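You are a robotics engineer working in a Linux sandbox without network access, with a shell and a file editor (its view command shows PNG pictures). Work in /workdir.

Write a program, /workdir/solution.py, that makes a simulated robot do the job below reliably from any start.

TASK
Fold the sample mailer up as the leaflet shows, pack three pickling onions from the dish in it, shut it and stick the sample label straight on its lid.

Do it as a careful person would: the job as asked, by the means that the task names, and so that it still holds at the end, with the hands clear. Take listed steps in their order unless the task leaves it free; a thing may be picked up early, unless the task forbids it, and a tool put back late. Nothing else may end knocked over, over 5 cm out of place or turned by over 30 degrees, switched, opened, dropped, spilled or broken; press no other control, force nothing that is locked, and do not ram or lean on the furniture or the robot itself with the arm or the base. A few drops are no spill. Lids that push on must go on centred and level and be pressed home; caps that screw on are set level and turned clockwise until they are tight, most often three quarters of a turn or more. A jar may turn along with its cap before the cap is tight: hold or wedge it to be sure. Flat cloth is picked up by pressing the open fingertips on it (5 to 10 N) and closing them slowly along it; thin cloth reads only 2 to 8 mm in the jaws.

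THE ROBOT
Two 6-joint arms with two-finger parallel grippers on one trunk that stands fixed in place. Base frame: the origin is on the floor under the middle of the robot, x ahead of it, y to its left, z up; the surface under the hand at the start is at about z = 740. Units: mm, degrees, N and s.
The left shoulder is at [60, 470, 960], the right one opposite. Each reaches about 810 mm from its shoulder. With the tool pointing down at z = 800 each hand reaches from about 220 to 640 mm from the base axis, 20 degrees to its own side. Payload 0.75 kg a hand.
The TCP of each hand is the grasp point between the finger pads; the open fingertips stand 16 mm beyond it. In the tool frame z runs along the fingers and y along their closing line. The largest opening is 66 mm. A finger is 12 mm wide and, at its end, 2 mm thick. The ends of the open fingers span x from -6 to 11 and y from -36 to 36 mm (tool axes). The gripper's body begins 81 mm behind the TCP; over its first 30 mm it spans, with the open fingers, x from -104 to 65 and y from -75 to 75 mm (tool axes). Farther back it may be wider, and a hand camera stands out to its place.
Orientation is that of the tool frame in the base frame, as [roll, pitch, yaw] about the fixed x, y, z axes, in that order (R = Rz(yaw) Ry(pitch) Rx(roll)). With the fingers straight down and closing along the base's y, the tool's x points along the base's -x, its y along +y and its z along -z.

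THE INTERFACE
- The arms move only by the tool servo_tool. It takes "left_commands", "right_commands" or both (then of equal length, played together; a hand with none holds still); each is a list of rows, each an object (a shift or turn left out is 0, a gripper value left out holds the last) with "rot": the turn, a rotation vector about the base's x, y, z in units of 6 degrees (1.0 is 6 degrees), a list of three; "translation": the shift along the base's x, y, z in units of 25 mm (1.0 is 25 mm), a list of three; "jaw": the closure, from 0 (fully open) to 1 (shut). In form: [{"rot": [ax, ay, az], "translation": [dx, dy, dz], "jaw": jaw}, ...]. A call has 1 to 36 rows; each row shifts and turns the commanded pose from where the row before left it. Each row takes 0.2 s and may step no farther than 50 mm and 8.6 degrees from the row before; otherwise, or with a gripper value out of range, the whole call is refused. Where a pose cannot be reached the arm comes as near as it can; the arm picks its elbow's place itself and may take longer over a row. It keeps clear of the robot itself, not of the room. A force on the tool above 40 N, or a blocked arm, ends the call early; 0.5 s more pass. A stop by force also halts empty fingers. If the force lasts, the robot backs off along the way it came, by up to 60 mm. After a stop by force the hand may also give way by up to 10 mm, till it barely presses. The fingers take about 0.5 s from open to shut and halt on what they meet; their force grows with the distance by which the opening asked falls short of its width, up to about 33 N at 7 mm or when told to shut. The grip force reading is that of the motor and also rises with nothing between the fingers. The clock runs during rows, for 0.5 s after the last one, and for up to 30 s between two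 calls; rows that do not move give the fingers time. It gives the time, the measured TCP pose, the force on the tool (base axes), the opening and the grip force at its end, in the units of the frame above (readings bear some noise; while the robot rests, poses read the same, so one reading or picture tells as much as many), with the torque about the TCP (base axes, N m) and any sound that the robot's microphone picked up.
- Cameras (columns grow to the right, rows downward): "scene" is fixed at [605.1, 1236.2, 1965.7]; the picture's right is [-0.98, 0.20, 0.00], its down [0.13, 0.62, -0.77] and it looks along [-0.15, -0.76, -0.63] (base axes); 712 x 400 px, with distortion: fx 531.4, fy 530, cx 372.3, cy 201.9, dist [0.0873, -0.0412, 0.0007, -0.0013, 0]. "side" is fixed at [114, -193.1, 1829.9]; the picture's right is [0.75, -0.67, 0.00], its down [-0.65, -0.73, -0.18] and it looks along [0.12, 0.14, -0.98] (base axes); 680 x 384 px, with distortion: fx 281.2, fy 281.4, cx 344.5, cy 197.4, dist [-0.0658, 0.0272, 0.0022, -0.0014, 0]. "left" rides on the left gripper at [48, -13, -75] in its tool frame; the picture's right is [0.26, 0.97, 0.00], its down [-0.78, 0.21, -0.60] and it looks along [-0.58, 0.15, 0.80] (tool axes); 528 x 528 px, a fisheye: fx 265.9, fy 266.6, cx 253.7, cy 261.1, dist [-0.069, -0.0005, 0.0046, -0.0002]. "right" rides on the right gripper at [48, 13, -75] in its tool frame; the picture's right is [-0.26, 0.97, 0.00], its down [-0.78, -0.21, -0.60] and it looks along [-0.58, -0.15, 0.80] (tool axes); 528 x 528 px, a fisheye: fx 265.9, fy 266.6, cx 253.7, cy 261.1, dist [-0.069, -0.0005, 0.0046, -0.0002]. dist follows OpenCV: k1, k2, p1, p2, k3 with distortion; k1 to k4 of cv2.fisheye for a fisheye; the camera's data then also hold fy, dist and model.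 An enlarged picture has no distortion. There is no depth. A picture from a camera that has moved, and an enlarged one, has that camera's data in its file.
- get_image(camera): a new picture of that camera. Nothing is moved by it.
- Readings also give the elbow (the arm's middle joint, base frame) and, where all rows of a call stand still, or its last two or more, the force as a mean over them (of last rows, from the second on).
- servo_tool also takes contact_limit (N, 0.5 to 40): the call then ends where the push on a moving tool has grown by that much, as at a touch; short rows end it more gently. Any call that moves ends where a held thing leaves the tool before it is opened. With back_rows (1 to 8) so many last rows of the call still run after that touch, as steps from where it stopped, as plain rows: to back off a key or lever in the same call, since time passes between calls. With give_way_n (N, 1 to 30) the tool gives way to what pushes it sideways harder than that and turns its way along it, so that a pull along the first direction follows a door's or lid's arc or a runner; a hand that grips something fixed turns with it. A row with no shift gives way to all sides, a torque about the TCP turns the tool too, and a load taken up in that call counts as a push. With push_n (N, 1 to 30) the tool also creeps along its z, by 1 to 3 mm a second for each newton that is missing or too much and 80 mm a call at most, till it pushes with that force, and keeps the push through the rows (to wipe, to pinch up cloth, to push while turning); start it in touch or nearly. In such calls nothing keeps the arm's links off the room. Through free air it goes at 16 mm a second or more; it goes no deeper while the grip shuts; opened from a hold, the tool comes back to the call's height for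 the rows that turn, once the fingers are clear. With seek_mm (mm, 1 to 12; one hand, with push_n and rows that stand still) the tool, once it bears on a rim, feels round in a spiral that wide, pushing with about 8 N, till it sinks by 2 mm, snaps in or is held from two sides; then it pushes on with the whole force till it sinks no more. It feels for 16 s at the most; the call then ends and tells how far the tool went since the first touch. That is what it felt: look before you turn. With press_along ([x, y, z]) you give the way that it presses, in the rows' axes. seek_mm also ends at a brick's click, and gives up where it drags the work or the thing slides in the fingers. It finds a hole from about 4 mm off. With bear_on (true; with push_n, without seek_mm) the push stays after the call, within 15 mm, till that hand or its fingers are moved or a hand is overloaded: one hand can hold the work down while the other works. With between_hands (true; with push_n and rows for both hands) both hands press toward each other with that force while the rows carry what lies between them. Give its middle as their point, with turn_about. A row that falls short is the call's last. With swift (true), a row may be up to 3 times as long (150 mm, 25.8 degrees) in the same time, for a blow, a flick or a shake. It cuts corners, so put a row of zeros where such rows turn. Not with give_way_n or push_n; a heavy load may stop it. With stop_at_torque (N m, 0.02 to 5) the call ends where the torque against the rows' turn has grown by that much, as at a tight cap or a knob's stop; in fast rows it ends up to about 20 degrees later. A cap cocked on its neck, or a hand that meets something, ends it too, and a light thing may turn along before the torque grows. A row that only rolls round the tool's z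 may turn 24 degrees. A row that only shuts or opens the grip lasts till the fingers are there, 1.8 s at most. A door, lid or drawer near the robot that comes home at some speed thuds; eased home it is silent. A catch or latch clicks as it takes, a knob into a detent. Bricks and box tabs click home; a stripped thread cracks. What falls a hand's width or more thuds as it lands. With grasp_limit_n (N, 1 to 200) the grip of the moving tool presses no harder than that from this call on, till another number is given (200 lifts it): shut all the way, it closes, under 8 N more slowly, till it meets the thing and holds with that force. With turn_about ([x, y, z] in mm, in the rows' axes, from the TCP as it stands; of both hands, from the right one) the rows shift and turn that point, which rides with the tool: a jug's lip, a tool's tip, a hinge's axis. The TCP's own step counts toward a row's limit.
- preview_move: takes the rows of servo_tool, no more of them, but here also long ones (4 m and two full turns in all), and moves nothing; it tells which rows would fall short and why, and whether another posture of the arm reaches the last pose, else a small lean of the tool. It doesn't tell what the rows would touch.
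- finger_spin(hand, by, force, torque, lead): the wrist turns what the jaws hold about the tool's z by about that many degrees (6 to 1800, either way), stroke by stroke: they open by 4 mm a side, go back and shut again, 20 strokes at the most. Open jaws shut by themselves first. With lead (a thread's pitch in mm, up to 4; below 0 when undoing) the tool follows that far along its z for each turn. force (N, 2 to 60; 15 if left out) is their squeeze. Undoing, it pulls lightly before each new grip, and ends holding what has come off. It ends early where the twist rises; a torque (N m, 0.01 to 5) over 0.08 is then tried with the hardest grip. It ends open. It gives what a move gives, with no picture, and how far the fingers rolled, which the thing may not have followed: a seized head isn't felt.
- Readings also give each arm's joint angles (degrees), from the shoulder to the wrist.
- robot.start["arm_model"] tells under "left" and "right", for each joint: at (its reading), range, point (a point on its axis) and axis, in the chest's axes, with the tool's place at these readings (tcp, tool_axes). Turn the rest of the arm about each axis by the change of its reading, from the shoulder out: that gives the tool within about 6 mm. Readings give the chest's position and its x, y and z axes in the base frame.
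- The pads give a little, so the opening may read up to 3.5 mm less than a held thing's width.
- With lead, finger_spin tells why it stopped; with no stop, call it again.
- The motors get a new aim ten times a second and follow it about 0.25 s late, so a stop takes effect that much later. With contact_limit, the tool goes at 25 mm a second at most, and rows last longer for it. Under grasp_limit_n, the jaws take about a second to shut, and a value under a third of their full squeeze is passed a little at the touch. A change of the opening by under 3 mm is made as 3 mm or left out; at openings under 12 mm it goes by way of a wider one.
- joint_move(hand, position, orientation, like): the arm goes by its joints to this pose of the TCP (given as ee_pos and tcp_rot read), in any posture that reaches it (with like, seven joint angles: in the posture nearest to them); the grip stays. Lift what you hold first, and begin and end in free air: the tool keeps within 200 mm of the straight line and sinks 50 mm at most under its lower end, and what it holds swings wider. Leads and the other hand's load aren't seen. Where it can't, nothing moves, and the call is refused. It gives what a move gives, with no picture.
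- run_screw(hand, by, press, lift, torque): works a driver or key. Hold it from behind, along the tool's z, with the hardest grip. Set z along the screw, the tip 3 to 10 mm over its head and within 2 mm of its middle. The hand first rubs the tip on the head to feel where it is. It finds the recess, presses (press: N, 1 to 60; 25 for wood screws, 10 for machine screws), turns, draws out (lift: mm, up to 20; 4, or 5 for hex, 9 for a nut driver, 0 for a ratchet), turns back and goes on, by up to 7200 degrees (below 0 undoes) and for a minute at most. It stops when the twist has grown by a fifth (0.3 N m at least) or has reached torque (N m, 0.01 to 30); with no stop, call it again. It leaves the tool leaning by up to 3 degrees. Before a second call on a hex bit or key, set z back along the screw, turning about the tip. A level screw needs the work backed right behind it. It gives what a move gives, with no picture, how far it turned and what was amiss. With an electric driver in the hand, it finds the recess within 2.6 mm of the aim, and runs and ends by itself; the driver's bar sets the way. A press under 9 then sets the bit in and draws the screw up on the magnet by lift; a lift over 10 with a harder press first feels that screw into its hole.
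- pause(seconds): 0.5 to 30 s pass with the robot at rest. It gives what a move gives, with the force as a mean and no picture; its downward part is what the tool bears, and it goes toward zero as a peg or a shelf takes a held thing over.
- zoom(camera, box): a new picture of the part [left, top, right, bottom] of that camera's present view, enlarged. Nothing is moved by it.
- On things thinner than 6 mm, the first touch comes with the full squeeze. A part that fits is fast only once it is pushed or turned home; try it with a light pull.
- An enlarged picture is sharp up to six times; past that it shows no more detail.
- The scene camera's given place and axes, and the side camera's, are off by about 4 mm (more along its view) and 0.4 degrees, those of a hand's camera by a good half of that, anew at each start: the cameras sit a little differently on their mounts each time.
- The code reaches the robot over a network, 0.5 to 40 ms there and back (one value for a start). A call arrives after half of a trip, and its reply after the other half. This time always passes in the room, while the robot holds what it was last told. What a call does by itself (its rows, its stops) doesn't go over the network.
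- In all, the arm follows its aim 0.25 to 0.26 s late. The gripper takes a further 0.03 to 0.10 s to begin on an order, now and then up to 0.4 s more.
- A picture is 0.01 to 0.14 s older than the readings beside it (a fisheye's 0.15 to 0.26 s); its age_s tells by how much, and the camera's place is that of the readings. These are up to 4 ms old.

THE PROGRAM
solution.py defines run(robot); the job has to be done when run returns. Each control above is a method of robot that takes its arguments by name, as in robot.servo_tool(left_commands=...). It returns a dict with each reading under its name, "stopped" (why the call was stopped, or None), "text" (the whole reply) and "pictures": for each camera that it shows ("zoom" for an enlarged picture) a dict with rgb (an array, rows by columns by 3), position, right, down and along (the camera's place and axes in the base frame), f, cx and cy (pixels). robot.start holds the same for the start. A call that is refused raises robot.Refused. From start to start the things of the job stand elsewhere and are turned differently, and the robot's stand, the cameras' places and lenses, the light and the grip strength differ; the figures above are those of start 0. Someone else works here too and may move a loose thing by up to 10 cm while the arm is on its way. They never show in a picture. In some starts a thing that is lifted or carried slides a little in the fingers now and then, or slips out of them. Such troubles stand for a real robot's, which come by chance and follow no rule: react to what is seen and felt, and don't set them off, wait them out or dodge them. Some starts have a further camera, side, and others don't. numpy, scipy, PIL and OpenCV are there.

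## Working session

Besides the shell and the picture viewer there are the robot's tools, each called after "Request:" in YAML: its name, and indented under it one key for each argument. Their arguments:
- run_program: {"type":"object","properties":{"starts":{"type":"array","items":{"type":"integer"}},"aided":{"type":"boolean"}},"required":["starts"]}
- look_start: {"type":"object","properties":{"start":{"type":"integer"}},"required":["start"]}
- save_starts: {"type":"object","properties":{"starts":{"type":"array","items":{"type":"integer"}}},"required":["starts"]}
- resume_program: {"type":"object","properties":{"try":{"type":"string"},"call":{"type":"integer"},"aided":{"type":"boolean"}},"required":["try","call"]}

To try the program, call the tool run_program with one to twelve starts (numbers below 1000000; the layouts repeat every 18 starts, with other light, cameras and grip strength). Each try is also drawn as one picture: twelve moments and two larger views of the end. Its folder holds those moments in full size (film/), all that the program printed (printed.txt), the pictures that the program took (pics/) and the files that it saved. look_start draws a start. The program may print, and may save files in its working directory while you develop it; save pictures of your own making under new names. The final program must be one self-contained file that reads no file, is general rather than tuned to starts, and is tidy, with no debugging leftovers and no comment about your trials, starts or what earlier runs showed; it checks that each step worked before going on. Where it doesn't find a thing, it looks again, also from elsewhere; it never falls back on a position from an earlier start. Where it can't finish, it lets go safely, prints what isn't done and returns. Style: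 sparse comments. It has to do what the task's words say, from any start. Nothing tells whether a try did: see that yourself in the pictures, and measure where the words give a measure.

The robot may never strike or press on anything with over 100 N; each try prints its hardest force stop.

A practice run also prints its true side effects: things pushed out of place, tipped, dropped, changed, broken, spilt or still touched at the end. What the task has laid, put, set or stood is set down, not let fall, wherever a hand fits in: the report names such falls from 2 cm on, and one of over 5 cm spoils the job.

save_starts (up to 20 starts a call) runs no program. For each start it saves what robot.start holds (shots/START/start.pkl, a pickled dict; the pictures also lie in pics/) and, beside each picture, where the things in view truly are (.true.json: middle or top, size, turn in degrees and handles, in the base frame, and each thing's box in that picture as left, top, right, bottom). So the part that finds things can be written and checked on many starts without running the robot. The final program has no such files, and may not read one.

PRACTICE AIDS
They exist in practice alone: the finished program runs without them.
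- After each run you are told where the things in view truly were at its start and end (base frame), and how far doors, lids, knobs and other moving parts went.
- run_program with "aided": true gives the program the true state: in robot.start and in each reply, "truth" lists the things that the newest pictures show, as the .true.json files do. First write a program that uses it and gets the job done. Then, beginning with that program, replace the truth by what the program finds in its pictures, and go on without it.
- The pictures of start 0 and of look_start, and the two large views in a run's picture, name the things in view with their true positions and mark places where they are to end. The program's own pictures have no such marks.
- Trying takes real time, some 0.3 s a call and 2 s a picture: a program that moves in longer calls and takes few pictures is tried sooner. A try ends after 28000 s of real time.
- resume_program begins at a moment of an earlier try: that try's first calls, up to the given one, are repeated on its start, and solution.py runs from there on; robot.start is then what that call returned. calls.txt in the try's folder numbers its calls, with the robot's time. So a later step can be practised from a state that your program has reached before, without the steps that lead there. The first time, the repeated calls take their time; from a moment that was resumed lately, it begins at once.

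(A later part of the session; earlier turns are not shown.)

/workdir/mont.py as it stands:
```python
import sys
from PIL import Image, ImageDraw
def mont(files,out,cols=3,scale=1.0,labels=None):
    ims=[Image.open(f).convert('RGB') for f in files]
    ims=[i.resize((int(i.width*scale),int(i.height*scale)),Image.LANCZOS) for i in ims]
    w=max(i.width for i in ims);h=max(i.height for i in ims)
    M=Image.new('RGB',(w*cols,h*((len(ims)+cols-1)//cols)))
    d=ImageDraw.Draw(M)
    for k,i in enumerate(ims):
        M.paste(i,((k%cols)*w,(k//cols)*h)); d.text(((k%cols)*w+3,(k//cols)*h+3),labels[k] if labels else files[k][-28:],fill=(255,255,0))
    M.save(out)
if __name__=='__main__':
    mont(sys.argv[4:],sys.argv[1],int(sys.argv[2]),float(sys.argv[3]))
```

```bash
cd /workdir && ls && wc -l src/*.py exp/dev.py
```

```text
clr.py
dbg.py
dry.py
exp
geo.py
last.sh
lib.py
mk.sh
mont.py
pics
runs
shots
sim2.py
solution.py
src
start0
summ.py
t.py
v
   72 src/a_head.py
   68 src/b_cam.py
   87 src/c_model.py
  203 src/d_fit.py
  153 src/e_arm.py
  113 src/f_rig.py
  147 src/g_job.py
  142 src/h_fold.py
  129 exp/dev.py
 1114 total
```

```bash
cd /workdir && cat src/g_job.py src/h_fold.py
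```

```text
def lean(degrees, heading=0.0):
    """The way from the fingertips to the wrist: tilted from upright toward u, turned by heading toward v."""
    return vec(sin(degrees) * cos(heading), sin(degrees) * sin(heading), cos(degrees))


def facing(degrees, heading, roll):
    """The camera's side of a leaning hand: toward the robot at no heading and roll, upward at a roll of 90."""
    level = vec(sin(heading), -cos(heading), 0)
    return level * cos(roll) + np.cross(level, lean(degrees, heading)) * sin(roll)


class Bench:
    """Moves given in the mailer's frame. side is 1 for the right hand and -1 for the left, which mirrors u."""

    def __init__(self, rig, mailer):
        self.rig, self.mailer = rig, mailer

    def hand(self, side):
        return self.rig.right if side > 0 else self.rig.left

    def along(self, side, v):
        return self.mailer.T[:3, :3] @ (vec(side, 1, 1) * v)

    def tool(self, side, at, back, camera=-Y, finger=None, gap=66.0):
        """Tool pose with the shut fingertips at a point, or the tip of the finger that lies toward `finger`."""
        R = aim(-self.along(side, back), self.along(side, camera))
        tip = vec(2, 0, 16)
        if finger is not None:
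            tip[1] = np.sign(R[:, 1] @ self.along(side, finger)) * (gap / 2 + 0.5)
        return pose(R, apply(self.mailer.T, vec(side, 1, 1) * at) - R @ tip)

    def above(self, T, height):
        return shifted(T, (0, 0, max(0.0, TABLE + height - T[2, 3])))

    def rise(self, hands, height):
        paths = {h: [(self.above(h.aimed, height), None, np.zeros(3))] for h in hands if h.aimed[2, 3] < TABLE + height - 2}
        if paths:
            self.rig.fly(paths)

    def rest(self, hand):
        """Joint angles at which a hand waits on its own side of the mailer."""
        return hand.posture(self.tool(-hand.side, vec(250, -25, 130), Z))

    def park(self, *sides, height=100):
        hands = [self.hand(side) for side in sides]
        self.rise(hands, height)
        self.rig.swing({h: (np.r_[self.rest(h)[:3], h.goal[3:]], h.jaw) for h in hands})
        self.rig.swing({h: (self.rest(h), h.jaw) for h in hands})

    def travel(self, goals, height=60, within=1.5):
        """Each hand rises, crosses over at that height and comes down to its (pose, jaw)."""
        self.rise(goals, height)
        ends = {h: (h.posture(self.above(T, height)), jaw) for h, (T, jaw) in goals.items()}
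        turning = {h: end for h, end in ends.items() if np.abs(end[0] - h.goal)[3:].max() > 70}
        if turning:
            self.rig.swing({h: (np.r_[self.rest(h)[:3], h.goal[3:]], h.jaw) for h in turning})
            self.rig.swing({h: (np.r_[h.goal[:3], q[3:]], jaw) for h, (q, jaw) in turning.items()})
        self.rig.swing(ends)
        self.rig.fly({h: [T] for h, (T, _) in goals.items()}, within=within)

    def go(self, side, T, jaw, height=60):
        self.travel({self.hand(side): (T, jaw)}, height)

    def expect(self, **angles):
        self.mailer.angles.update(angles)

    def touch(self, goals, force):
        """Lowers each hand from over its pose till it presses on what lies there."""
        rig = self.rig
        rig.move({h: [shifted(T, (0, 0, 6))] * 2 for h, T in goals.items()}, speed=6)
        heights = {h: [h.T[2, 3] - T[2, 3]] for h, T in goals.items()}
        for h in goals:
            h.command = shifted(h.command, (0, 0, heights[h][0] - 6))
        moving = list(goals)
        for height in np.arange(1.5, -14, -2):
            rig.move({h: [shifted(goals[h], (0, 0, height))] for h in moving}, speed=3)
            for h in moving:
                heights[h].append(h.T[2, 3] - goals[h][2, 3])
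            moving = [h for h in moving if heights[h][-1] < height + 2.6 or heights[h][-2] > heights[h][-1] + 0.7]
            if not moving:
                break
        else:
            raise Failed("a hand felt no surface under it")
        for h, T in goals.items():
            log("   touch", h.name, np.array(heights[h]), "xy", (h.T - T)[:2, 3], h.force)
            h.local[2] -= heights[h][-1]
        rig.move({h: [(T, None, -force * Z)] for h, T in goals.items()})

    def hold(self, side, at, back, camera=-Y, height=60, force=18):
        """Presses the card on the table with one hand's shut fingertips."""
        hand, T = self.hand(side), self.tool(side, vec(*at, CARD + 1), back, camera)
        self.go(side, shifted(T, (0, 0, 22)), 1, height)
        self.touch({hand: T}, force)

    def lift_off(self, *sides):
        hands = [self.hand(side) for side in sides]
        self.rig.move({h: [(shifted(h.aimed, (0, 0, 15)), None, np.zeros(3))] for h in hands}, speed=8)

    def drag(self, place, points):
        """Slides the card to a place under both hands' fingertips."""
        def tools():
            R = self.mailer.T[:3, :3].T
            return {self.hand(s): self.tool(s, vec(*points, CARD + 1), R @ lean(25, -90 * s) * (s, 1, 1),
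                                            R @ -X * (s, 1, 1)) for s in (1, -1)}

        self.travel({h: (shifted(T, (0, 0, 22)), 1) for h, T in tools().items()})
        self.touch(tools(), 9)
        first, paths = self.mailer.place, {h: [] for h in self.rig.hands}
        last = tools()
        for t in np.linspace(0.2, 1, 5):
            self.mailer.place = first + (place - first) * t * 1.2
            for h, T in tools().items():
                paths[h].append((T, None, -9 * Z + 3 * unit(T[:3, 3] - last[h][:3, 3] + 1e-6)))
            last = tools()
        self.rig.move(paths, speed=16, spin=5)
        self.lift_off(1, -1)

    def scoop(self, side, hinge, out, length, angle, force, camera=-Y, height=60):
        """Bends a flat flap up: one fingertip bears on its edge and carries it by friction. Tells if it held."""
        rig, hand, out = self.rig, self.hand(side), vec(*out, 0)
        back = out * sin(8) + Z * cos(8)

        def at(r, a, rise=0.0):
            return self.tool(side, vec(*hinge, 0.3 + rise) + r * (out * cos(a) + Z * sin(a)), back, camera, out)

        def push(a):
            return self.along(side, -0.85 * force * (out * cos(a) + Z * sin(a)))

        self.go(side, at(length + 5, 0, 22), 0, height)
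        self.touch({hand: at(length + 5, 0)}, 4)
        rig.move({hand: [(at(length, 0), None, push(0) - 4 * Z)]}, speed=3)
        where(self,hand,'edge',at(length,0))
        rig.move({hand: [(hand.aimed, 1, push(0) - down * Z) for down in np.repeat((3, 2, 1, 0), 3)]}, grasp_limit_n=force)
        where(self,hand,'seat',at(length,0))
        rig.move({hand: [(at(length, a), None, push(a)) for a in (6, 12, 18, 24, 30)]}, speed=3)
        lifted = hand.width
        rig.wait(1.2)
        held = hand.width > max(30, lifted - 7)
        where(self,hand,'top %d %s'%(lifted,held),at(length,30))
        angle = angle if held else 30
        if angle > 30:
            rig.move({hand: [(at(length, a), None, push(a)) for a in np.linspace(30, angle, 5)[1:]]}, speed=3)
            where(self,hand,'top')
        rig.move({hand: [(at(length + 6, angle), 0, np.zeros(3)), at(length + 16, angle)]}, speed=4, grasp_limit_n=200)
        return held


def suffix(side):
    return "R" if side > 0 else "L"


class Folder(Bench):
    """The folds of the leaflet. Creases spring back by nearly half, so each is bent well past square."""

    def steady(self, side):
        """Holds the mailer by its base, between the raised walls."""
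        self.hold(side, (45, -5), lean(25, -15), Y, height=90)

    def rock(self, side, degrees):
        """Tips the mailer back by its lid, which lifts all of its front off the table."""
        def at(a):
            a = self.mailer.angles["back"] + a
            return self.tool(side, vec(55, 56.5 + 130 * cos(a) - 6, 1.5 + 130 * sin(a)), lean(40, -50), facing(40, -50, -90))

        self.go(side, at(9), 1, 120)
        self.rig.move({self.hand(side): [at(0), at(-degrees / 2), at(-degrees)]}, speed=6)
        return [at(-degrees / 2), at(0), at(12)]

    def front_wall(self):
        rig, hand = self.rig, self.hand(1)

        def tool(u, v, w, tilt):
            return self.tool(1, vec(u, v, w), lean(tilt, -70), vec(3, 1, 0), -Y)

        def at(a, r, u, down=0.0):
            out, inward = vec(0, -cos(a), sin(a)), vec(0, sin(a), cos(a))
            return tool(*vec(u, -56.5, 1.5) + r * out - 2 * inward, np.interp(a, (30, 90), (28, 20))), 0, self.along(1, 3.3 * a / r * (inward - down * out))

        release = self.rock(-1, 23)
        rep(self, 'rocked', 'front', 'back')
        self.go(1, tool(45, -130, 36, 28), 0, 100)
        rig.move({hand: [tool(38, -115, 14, 28), tool(35, -93, 5, 28)]}, speed=6)
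        rep(self, 'under', 'front', 'back', pic=(0, 0, 40))
        rig.move({self.hand(-1): release}, speed=8)
        self.hold(-1, (40, 2), lean(39, -7), facing(39, -7, 141), height=90, force=22)
        rep(self, 'pressed', 'front', 'back', pic=(0, 0, 40))
        self.expect(front=88)
        rig.move({hand: [at(a, r, 35) for a, r in ((15, 34), (35, 36), (55, 44), (72, 50), (92, 52))]}, speed=5)
        rep(self, 'up', 'front', 'back')
        rig.wait(1)
        rig.move({hand: [(at(a, 54, 35)[0], 0, np.zeros(3)) for a in (70, 45, 20)]}, speed=8)
        self.expect(front=45)
        self.lift_off(-1)
        rep(self, 'rest', 'front', 'back');sync(self)
        self.hold(-1, (165, 10), lean(20), height=100)
        rig.fly({hand: [at(20, 54, -25)[0]]})
        self.expect(front=138)
        rig.move({hand: [at(a, r, -25, 0.5) for a, r in ((45, 56), (75, 56), (95, 53), (115, 50), (130, 47), (141, 45))]},
                 speed=4)
        rep(self, 'over', 'front', 'back', pic=(0, 0, 40))
        rig.wait(2)
        rig.move({hand: [(at(a, 50, -25)[0], 0, np.zeros(3)) for a in (110, 85, 60)]}, speed=8)
        self.expect(front=72)
        rig.fly({hand: [self.above(hand.aimed, 110)]})
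        rep(self, 'rest', 'front', 'back')

    def ear(self, side, end):
        """end is 1 at the back wall and -1 at the front wall."""
        rig, hand = self.rig, self.hand(side)
        name = ("back" if end > 0 else "front") + "ear" + suffix(side)

        back = lean(50, -10)

        def at(a, r, w, force=0.0):
            out, inward = vec(cos(a), -end * sin(a), 0), vec(-sin(a), -end * cos(a), 0)
            tip = vec(95, end * 58.5, w) + r * out - (3 + 6 * abs(cos(a))) * inward
            return self.tool(side, tip, back, facing(50, -10, 0)), 1, self.along(side, force * inward)

        self.go(side, at(-22, 65, 58)[0], 1, height=58)
        rig.fly({hand: [at(-25, 45, 32)[0]]})
        self.expect(**{name: 130})
        rig.move({hand: [at(a, r, w, 0.025 * a) for a, r, w in
                         ((0, 42, 30), (30, 42, 28), (55, 40, 25), (80, 38, 22), (105, 38, 20), (133, 38, 20))]}, speed=6)
        rep(self, name, name, 'front', 'back', pic=(0, 0, 40))
        rig.wait(1)
        self.expect(**{name: 68})
        rig.move({hand: [at(a, r, w) for a, r, w in ((100, 42, 22), (70, 48, 25), (45, 60, 35), (35, 72, 58))]}, speed=10)
        rep(self, 'rest', name, 'front', 'back')

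    def roll_pose(self, side, u, w, tilt, gap, force=0.0, pitch=0.0):
        T = self.tool(side, vec(u, pitch / 3 - 5, w), turn(X, pitch) @ lean(tilt), -Y, -X, gap)
        return T, 1 - gap / 66, self.along(side, -force * X)

    def roll(self, side):
        """Sweeps a side strip up and over the ears, ending with the wall between the open fingers."""
        rig, hand, s = self.rig, self.hand(side), suffix(side)
        for v in (0, -5, 5, 0):
            self.scoop(side, (166.6, v), (1, 0), 67.7, 66, 4.5, height=75)
            sync(self)
            rep(self, 'rest', 'outer' + s, 'top' + s, 'inner' + s)
            if self.mailer.angles["inner" + s] + self.mailer.angles["top" + s] > 22:
                break
        else:
            raise Failed("a side wall won't come off the table")

        def arc(a, r):
            return 98.3 + r * cos(a), 1.5 + r * sin(a)

        def ramp(u, w, tilt, force=0):
            return self.tool(side, vec(u, 0, w), lean(tilt), -Y, X), 0, self.along(side, -force * X)

        rig.fly({hand: [ramp(238, 55, 12), ramp(232, 14, 16)]})
        rig.move({hand: [ramp(207, 14, 28, 1)] + [ramp(*arc(a, 104), 28, 1) for a in range(15, 91, 15)]}, speed=7)
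        rep(self, 'swept', 'outer' + s, 'top' + s, 'inner' + s, pic=(-60, 0, 40))
        rig.move({hand: [ramp(*p) for p in ((*arc(70, 106), 25), (170, 95, 20), (200, 140, 15), (235, 140, 15))]}, speed=14)
        rep(self, 'rest', 'outer' + s, 'top' + s, 'inner' + s, pic=(-60, 0, 40))
        rig.fly({hand: [self.roll_pose(side, *p) for p in ((205, 130, 25, 0), (195, 62, 42, 0))]})
        path = ((*arc(45, 94), 45, 0, 1), (*arc(62, 93), 45, 0, 1), (*arc(80, 95), 45, 20, 1),
                (*arc(98, 98), 40, 58, 1, 8), (72, 92, 33, 62, 1, 18), (66, 78, 25, 58, 0, 26))
        rig.move({hand: [self.roll_pose(side, *p) for p in path]}, speed=6, spin=4)
        rep(self, 'rolled', 'outer' + s, 'top' + s, 'inner' + s, 'front', 'back', pic=(0, 0, 40))

    def ear_pose(self, side, u, w, gap, force=0.0):
        T = self.tool(side, vec(u, 5, w), lean(72, -5), facing(72, -5, -90))
        return T, 1 - gap / 66, self.along(side, vec(-0.2, 0, -1) * force)

    def square(self, side):
        """Draws the front and back walls upright by pressing on one side's ears and closing the fingers."""
        rig, hand = self.rig, self.hand(side)
        for gap in (22, 32):
            rig.fly({hand: [self.ear_pose(side, 64, 86, 66)]}, within=1.5)
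            self.touch({hand: self.ear_pose(side, 64, 71, 66)[0]}, 14)
            rig.move({hand: [self.ear_pose(side, *p, 16) for p in ((60, 71, 66), (58, 69, 46), (58, 67.5, gap))]}, speed=3)
            ears(self)
            if gap < 30:
                rig.move({hand: [self.ear_pose(side, 60, 82, gap)]}, speed=5)

    def pinch(self, side):
        rig, hand, s = self.rig, self.hand(side), suffix(side)
        for p in ((57, 79, 30, 50), (58, 66, 20, 45), (66, 44, 8, 35), (76, 32, 4, 24), (86, 28, 0, 13), (91, 28, 0, 4)):
            rig.move({hand: [self.roll_pose(side, *p, 0, 26)] * 2}, speed=4, spin=4, grasp_limit_n=20)
            rep(self, 'pinch', 'outer' + s, 'top' + s, 'inner' + s, 'backear' + s)
            log(hand.width, rig.reply.get(hand.name + '_grasp_force'), 'click' in rig.reply.get('text', ''))
        for w in (24, 18):
            rig.move({hand: [(self.roll_pose(side, 91, w, 0, 4, 0, 26)[0], None, -12 * Z)] * 2}, speed=3)
            rep(self, 'down', 'outer' + s, 'top' + s, 'inner' + s, 'backear' + s)
            log(hand.width, rig.reply.get(hand.name + '_grasp_force'), 'click' in rig.reply.get('text', ''))
```

```bash
cd /workdir && cat exp/dev.py exp/e18.py exp/e17.py last.sh mk.sh
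```

```text
import pickle, os
LOG = None
def log(*a):
    global LOG
    if LOG is None:
        LOG = open('log.txt', 'w')
    print(*[np.round(x,1) if isinstance(x,(float,np.floating)) else x for x in a], file=LOG, flush=True)
np.set_printoptions(precision=1, suppress=True, linewidth=200)
TRUE_NAMES = {'front wall':'front','back wall':'back','lid':'lid','tuck flap':'tuck'}
for _s,_S in (('left','L'),('right','R')):
    for _a,_b in (('outer wall','outer'),('wall top','top'),('inner wall','inner'),('front ear','frontear'),('back ear','backear'),('lid wing','wing')):
        TRUE_NAMES[_s+' '+_a]=_b+_S
def truth(reply):
    out={}
    for t in reply.get('truth',[]):
        if t['name']=='sample mailer': out['at']=(*t['centre'],t['yaw'],t['tilt'])
        elif 'now' in t: out[TRUE_NAMES[t['name'][14:]]]=t['now']
    return out
def snap(g,tag,P=None,size=260,cams=('scene',),say=False):
    from PIL import Image
    out={}
    for cam in cams:
        if cam in ('left','right'):
            r=g.robot.get_image(camera=cam);im=r['pictures'][cam]['rgb']
        else:
            v=View(g.views[cam]);c=v.project(P);s=size*v.f[0]/np.linalg.norm(P-v.T[:3,3])
            h,w=v.rgb.shape[:2]
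            box=[max(0,c[0]-s*.7),max(0,c[1]-s*.5),min(w,c[0]+s*.7),min(h,c[1]+s*.5)]
            r=g.robot.zoom(camera=cam,box=[int(b) for b in box]);im=r['pictures']['zoom']['rgb']
        im=np.ascontiguousarray(im);cv2.putText(im,tag,(5,18),0,.6,(255,255,0),1,cv2.LINE_AA)
        snap.n=getattr(snap,'n',0)+1
        os.makedirs('snap',exist_ok=True);Image.fromarray(im).save(f'snap/{snap.n:03d}_{tag}_{cam}.png')
        out.update(truth(r))
    if say: log('  ',tag,out)
    return out
def calib(robot):
    g=Rig(robot);g.views=robot.start['pictures']
    t=truth(robot.start)['at'];M=Mailer(t[0],t[1],t[3])
    g.fly({h:[pose(aim(-Z,-X),(300,330*h.side,980))] for h in g.hands})
    shots=[g.shot(c) for c in g.sources if c not in('left','right')]
    for P,z,x in (((330,130,900),(0,0,-1),(-1,0,0)),((330,130,860),(0,-.2,-1),(0,1,0)),((330,130,840),(0,-.6,-1),(1,.8,0)),((330,130,860),(0,-.2,-1),(0,1,0)),((300,130,860),(-.3,-.5,-1),(-1,0,0)),((300,130,860),(.4,0,-1),(-1,-1,0))):
        g.fly({h:[pose(aim(vec(1,h.side,1)*z,vec(1,h.side,1)*x),vec(1,h.side,1)*P)] for h in g.hands});log([difference(h.T,h.aimed)[:3] for h in g.hands])
        shots+=[g.shot(h.name) for h in g.hands]
    first={s:s.spread for s in g.sources.values()}
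    for k in range(2):
        for s in first: s.spread=first[s]
        for s in shots: s.place()
        M=fit(M,shots,reaches=(40,30,20,10,5,3) if k==0 else (6,3,3),learn=True)
        log(M.place,M.support,M.cost,g.left.errors,g.right.errors)
    log(np.sqrt(np.diag(g.left.spread)))
    log([h.lag*10 for h in g.hands])
    return g,M
def save(g,M,name):
    r=g.robot;g.robot=None
    def flat(o): return {k:v for k,v in o.__dict__.items()}
    pickle.dump(dict(views=g.views,M=flat(M),src={k:flat(v) for k,v in g.sources.items()}),open(name+'.pkl','wb'))
    g.robot=r;log('saved',name,'t',g.reply['time'])
def restore(robot,path):
    d=pickle.load(open(path,'rb'))
    g=Rig.__new__(Rig);g.robot=robot;g.views=d['views'];g.sources={}
    for k,v in d['src'].items():
        c=Hand if k in('left','right') else FixedCamera
        o=c.__new__(c);o.__dict__.update(v);g.sources[k]=o
    g.left,g.right=g.sources['left'],g.sources['right'];g.hands=(g.left,g.right)
    M=Mailer(0,0,0);M.__dict__.update(d['M'])
    g.wait()
    return g,M
TIP=vec(2,0,17)
def tipat(M,p,z,x,tip=TIP):
    R=aim(vec(*z),vec(*x));return M.T@pose(R,vec(*p)-R@tip)
def tip(M,h,tip=TIP): return apply(inv(M.T)@h.T,tip)
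def mf(M,h): return M.T[:3,:3].T@h.force
def follow(g,M,T0):
    """dev: shift M by the true change of place since T0 (truth 'at')"""
    a=truth(g.reply).get('at')
    if a is None: return T0
    M.place=M.place+vec(a[0]-T0[0],a[1]-T0[1],a[3]-T0[3]);return a
BODY={'rail':((-25,-77,-112),(25,77,-82)),'cam':((40,-32,-100),(65,32,-75)),'lump':((-104,-27,-150),(-30,27,-105)),'wrist':((-35,-35,-235),(35,35,-112))}
def _pts(lo,hi):
    g=np.stack(np.meshgrid(*[np.linspace(a,b,max(2,int((b-a)/12)+1)) for a,b in zip(lo,hi)],indexing='ij'),-1).reshape(-1,3)
    return g[np.any((g==lo)|(g==hi),1)]
BPTS=np.vstack([_pts(*b) for b in BODY.values()])
def bdist(T,P):
    q=apply(inv(T),P);best=(1e9,'',0)
    for n,(lo,hi) in BODY.items():
        d=np.maximum(lo-q,q-hi);d=np.linalg.norm(np.maximum(d,0),axis=1)+np.minimum(d.max(1),0)
        if d.min()<best[0]: best=(d.min(),n,d.argmin())
    return best
def clearance(b,limit=12):
    g=b.rig;out=[];M=b.mailer.copy();M.angles.update({k:v for k,v in getattr(b,'seen',{}).items() if k!='at'})
    F=M.frames()[EDGE_PANEL];E=np.einsum('kij,kj->ki',F[:,:3,:3],EDGE_AT)+F[:,:3,3]
    for h in g.hands:
        P=apply(h.T,BPTS);n=h.name[0]
        d=np.maximum(P[:,0]-175,np.maximum(P[:,2]-850,805-P[:,2])).min()
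        if d<limit: out.append(f'{n}:platform {d:.0f}')
        if P[:,2].min()-TABLE<limit: out.append(f'{n}:table {P[:,2].min()-TABLE:.0f}')
        d,part,k=bdist(h.T,E)
        if d<limit: out.append(f'{n}:{part}-{list(PANELS)[EDGE_PANEL[k]]} {d:.0f}')
    d=bdist(g.left.T,apply(g.right.T,BPTS))
    if d[0]<40: out.append(f'hands {d[0]:.0f}')
    return ' '.join(out)
def rep(b,tag,*names,pic=None,cams=('scene',),size=330):
    """dev: log truth; pic -> snapshot"""
    if not hasattr(b,'seen'): b.seen={}
    b.seen.update(truth(b.rig.reply))
    if pic is not None: b.seen.update(snap(b.rig,tag,apply(b.mailer.T,pic),size,cams))
    log(tag,' '.join(f'{n}={b.seen.get(n,np.nan):.0f}' for n in names),'at',[int(a) for a in b.seen.get('at',[])],clearance(b))
def sync(b):
    """dev: place the model by the truth"""
    b.seen.update(truth(b.rig.robot.get_image(camera='scene')))
    a=b.seen['at'];b.mailer.place=vec(a[0],a[1],a[3])+b.bias
    b.mailer.angles.update({k:v for k,v in b.seen.items() if k!='at'})
def load(robot,path,cls):
    g,M=restore(robot,path);b=cls(g,M);b.seen=truth(robot.get_image(camera='scene'))
    d=pickle.load(open(path,'rb'));a=b.seen['at']
    b.bias=d.get('bias',M.place-vec(a[0],a[1],a[3]));b.__dict__.update(d.get('extra',{}))
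    return b
def keep(b,name):
    save(b.rig,b.mailer,name);d=pickle.load(open(name+'.pkl','rb'));d['bias']=b.bias
    d['extra']={k:v for k,v in b.__dict__.items() if k not in('rig','mailer','seen','bias')};pickle.dump(d,open(name+'.pkl','wb'))
def where(b,h,tag,T=None,pic=None):
    T=h.aimed if T is None else T
    t=truth(b.rig.reply);at=t.pop('at',[])
    log('   ',tag,'err',b.mailer.T[:3,:3].T@(h.T-T)[:3,3],'w',h.width,'g',b.rig.reply.get(h.name+'_grasp_force'),[int(a) for a in at],' '.join(f'{k}={v:.0f}' for k,v in t.items() if abs(v)>1.5 and k[:3] in('inn','top','out','win')))
    if getattr(b,'pics',0): snap(b.rig,tag,h.T[:3,3],90,b.pics)
def ears(b):
    r=b.rig.robot.get_image(camera='side' if 'side' in b.rig.views else 'scene')
    log('   ears',{t['name'][14:-4]:(t['centre'][2]-740,t['now']) for t in r['truth'] if t['name'].endswith(' ear')})

def run(robot):
    b=load(robot,'/workdir/runs/067_start7/s10.pkl',Folder);g=b.rig;L,R=g.hands
    N=('outerL','topL','innerL')
    def at(w,f,gap=0): return (b.roll_pose(-1,91,w,0,4,0,26)[0],1-gap/66,-f*Z)
    def say(tag):
        rep(b,tag,*N);log('    ',L.width,g.reply.get('left_grasp_force'),'w',tip(b.mailer,L)[2],L.force,[l for l in g.reply['text'].split('\n') if 'sound' in l or 'click' in l])
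    for n in (10,5,15):
        g.move({L:[at(26,0,16)]*3},speed=4,grasp_limit_n=n);say('up')
        g.move({L:[at(30,0,16)]*2+[at(30,0)]*5},speed=4,grasp_limit_n=n);say(f'pinch {n}')
        for w,f in ((28,14),(22,22),(16,24)):
            g.move({L:[at(w,f)]*2},speed=3);say(f'down {f}')
    g.move({L:[b.roll_pose(-1,60,34,0,62,0,26)]*3},speed=5,grasp_limit_n=200);rep(b,'open',*N)

def run(robot):
    b=load(robot,'/workdir/runs/066_start7/s8.pkl',Folder);g=b.rig;L,R=g.hands;sync(b)
    N=('outerL','topL','innerL')
    b.go(1,b.ear_pose(1,150,100,66)[0],0,120);sync(b)
    b.square(1);rep(b,'square',*N,pic=(0,0,40),size=240,cams=('side',));keep(b,'s9')
    b.pinch(-1);ears(b);rep(b,'end',*N,pic=(-70,0,40),size=160);keep(b,'s10')
    g.move({L:[b.roll_pose(-1,60,34,0,62,0,26)]*3},speed=5,grasp_limit_n=200);rep(b,'open',*N,pic=(-70,0,40),size=160)
#!/bin/bash
cd /workdir; d=${D:-$(ls -dt runs/*/ | head -1)}; echo $d; cat $d/log.txt | grep -v "${V:-^zzz}" | cut -c1-${W:-220} | tail -${N:-60}; tail -2 $d/printed.txt
if [ -d $d/snap ]; then python3 mont.py v/a.png ${1:-3} ${2:-0.9} $d/snap/*.png; else python3 -c "from PIL import Image;Image.new('RGB',(8,8)).save('v/a.png')"; fi
grep -h '^saved' $d/log.txt | while read a n b t; do echo "$n -> call $(grep " $t s " $d/calls.txt | tail -1)"; done
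#!/bin/bash
cd /workdir; cat src/*.py "$@" > solution.py; cat src/*.py > lib.py; python3 -c "import ast;ast.parse(open('solution.py').read())"
```

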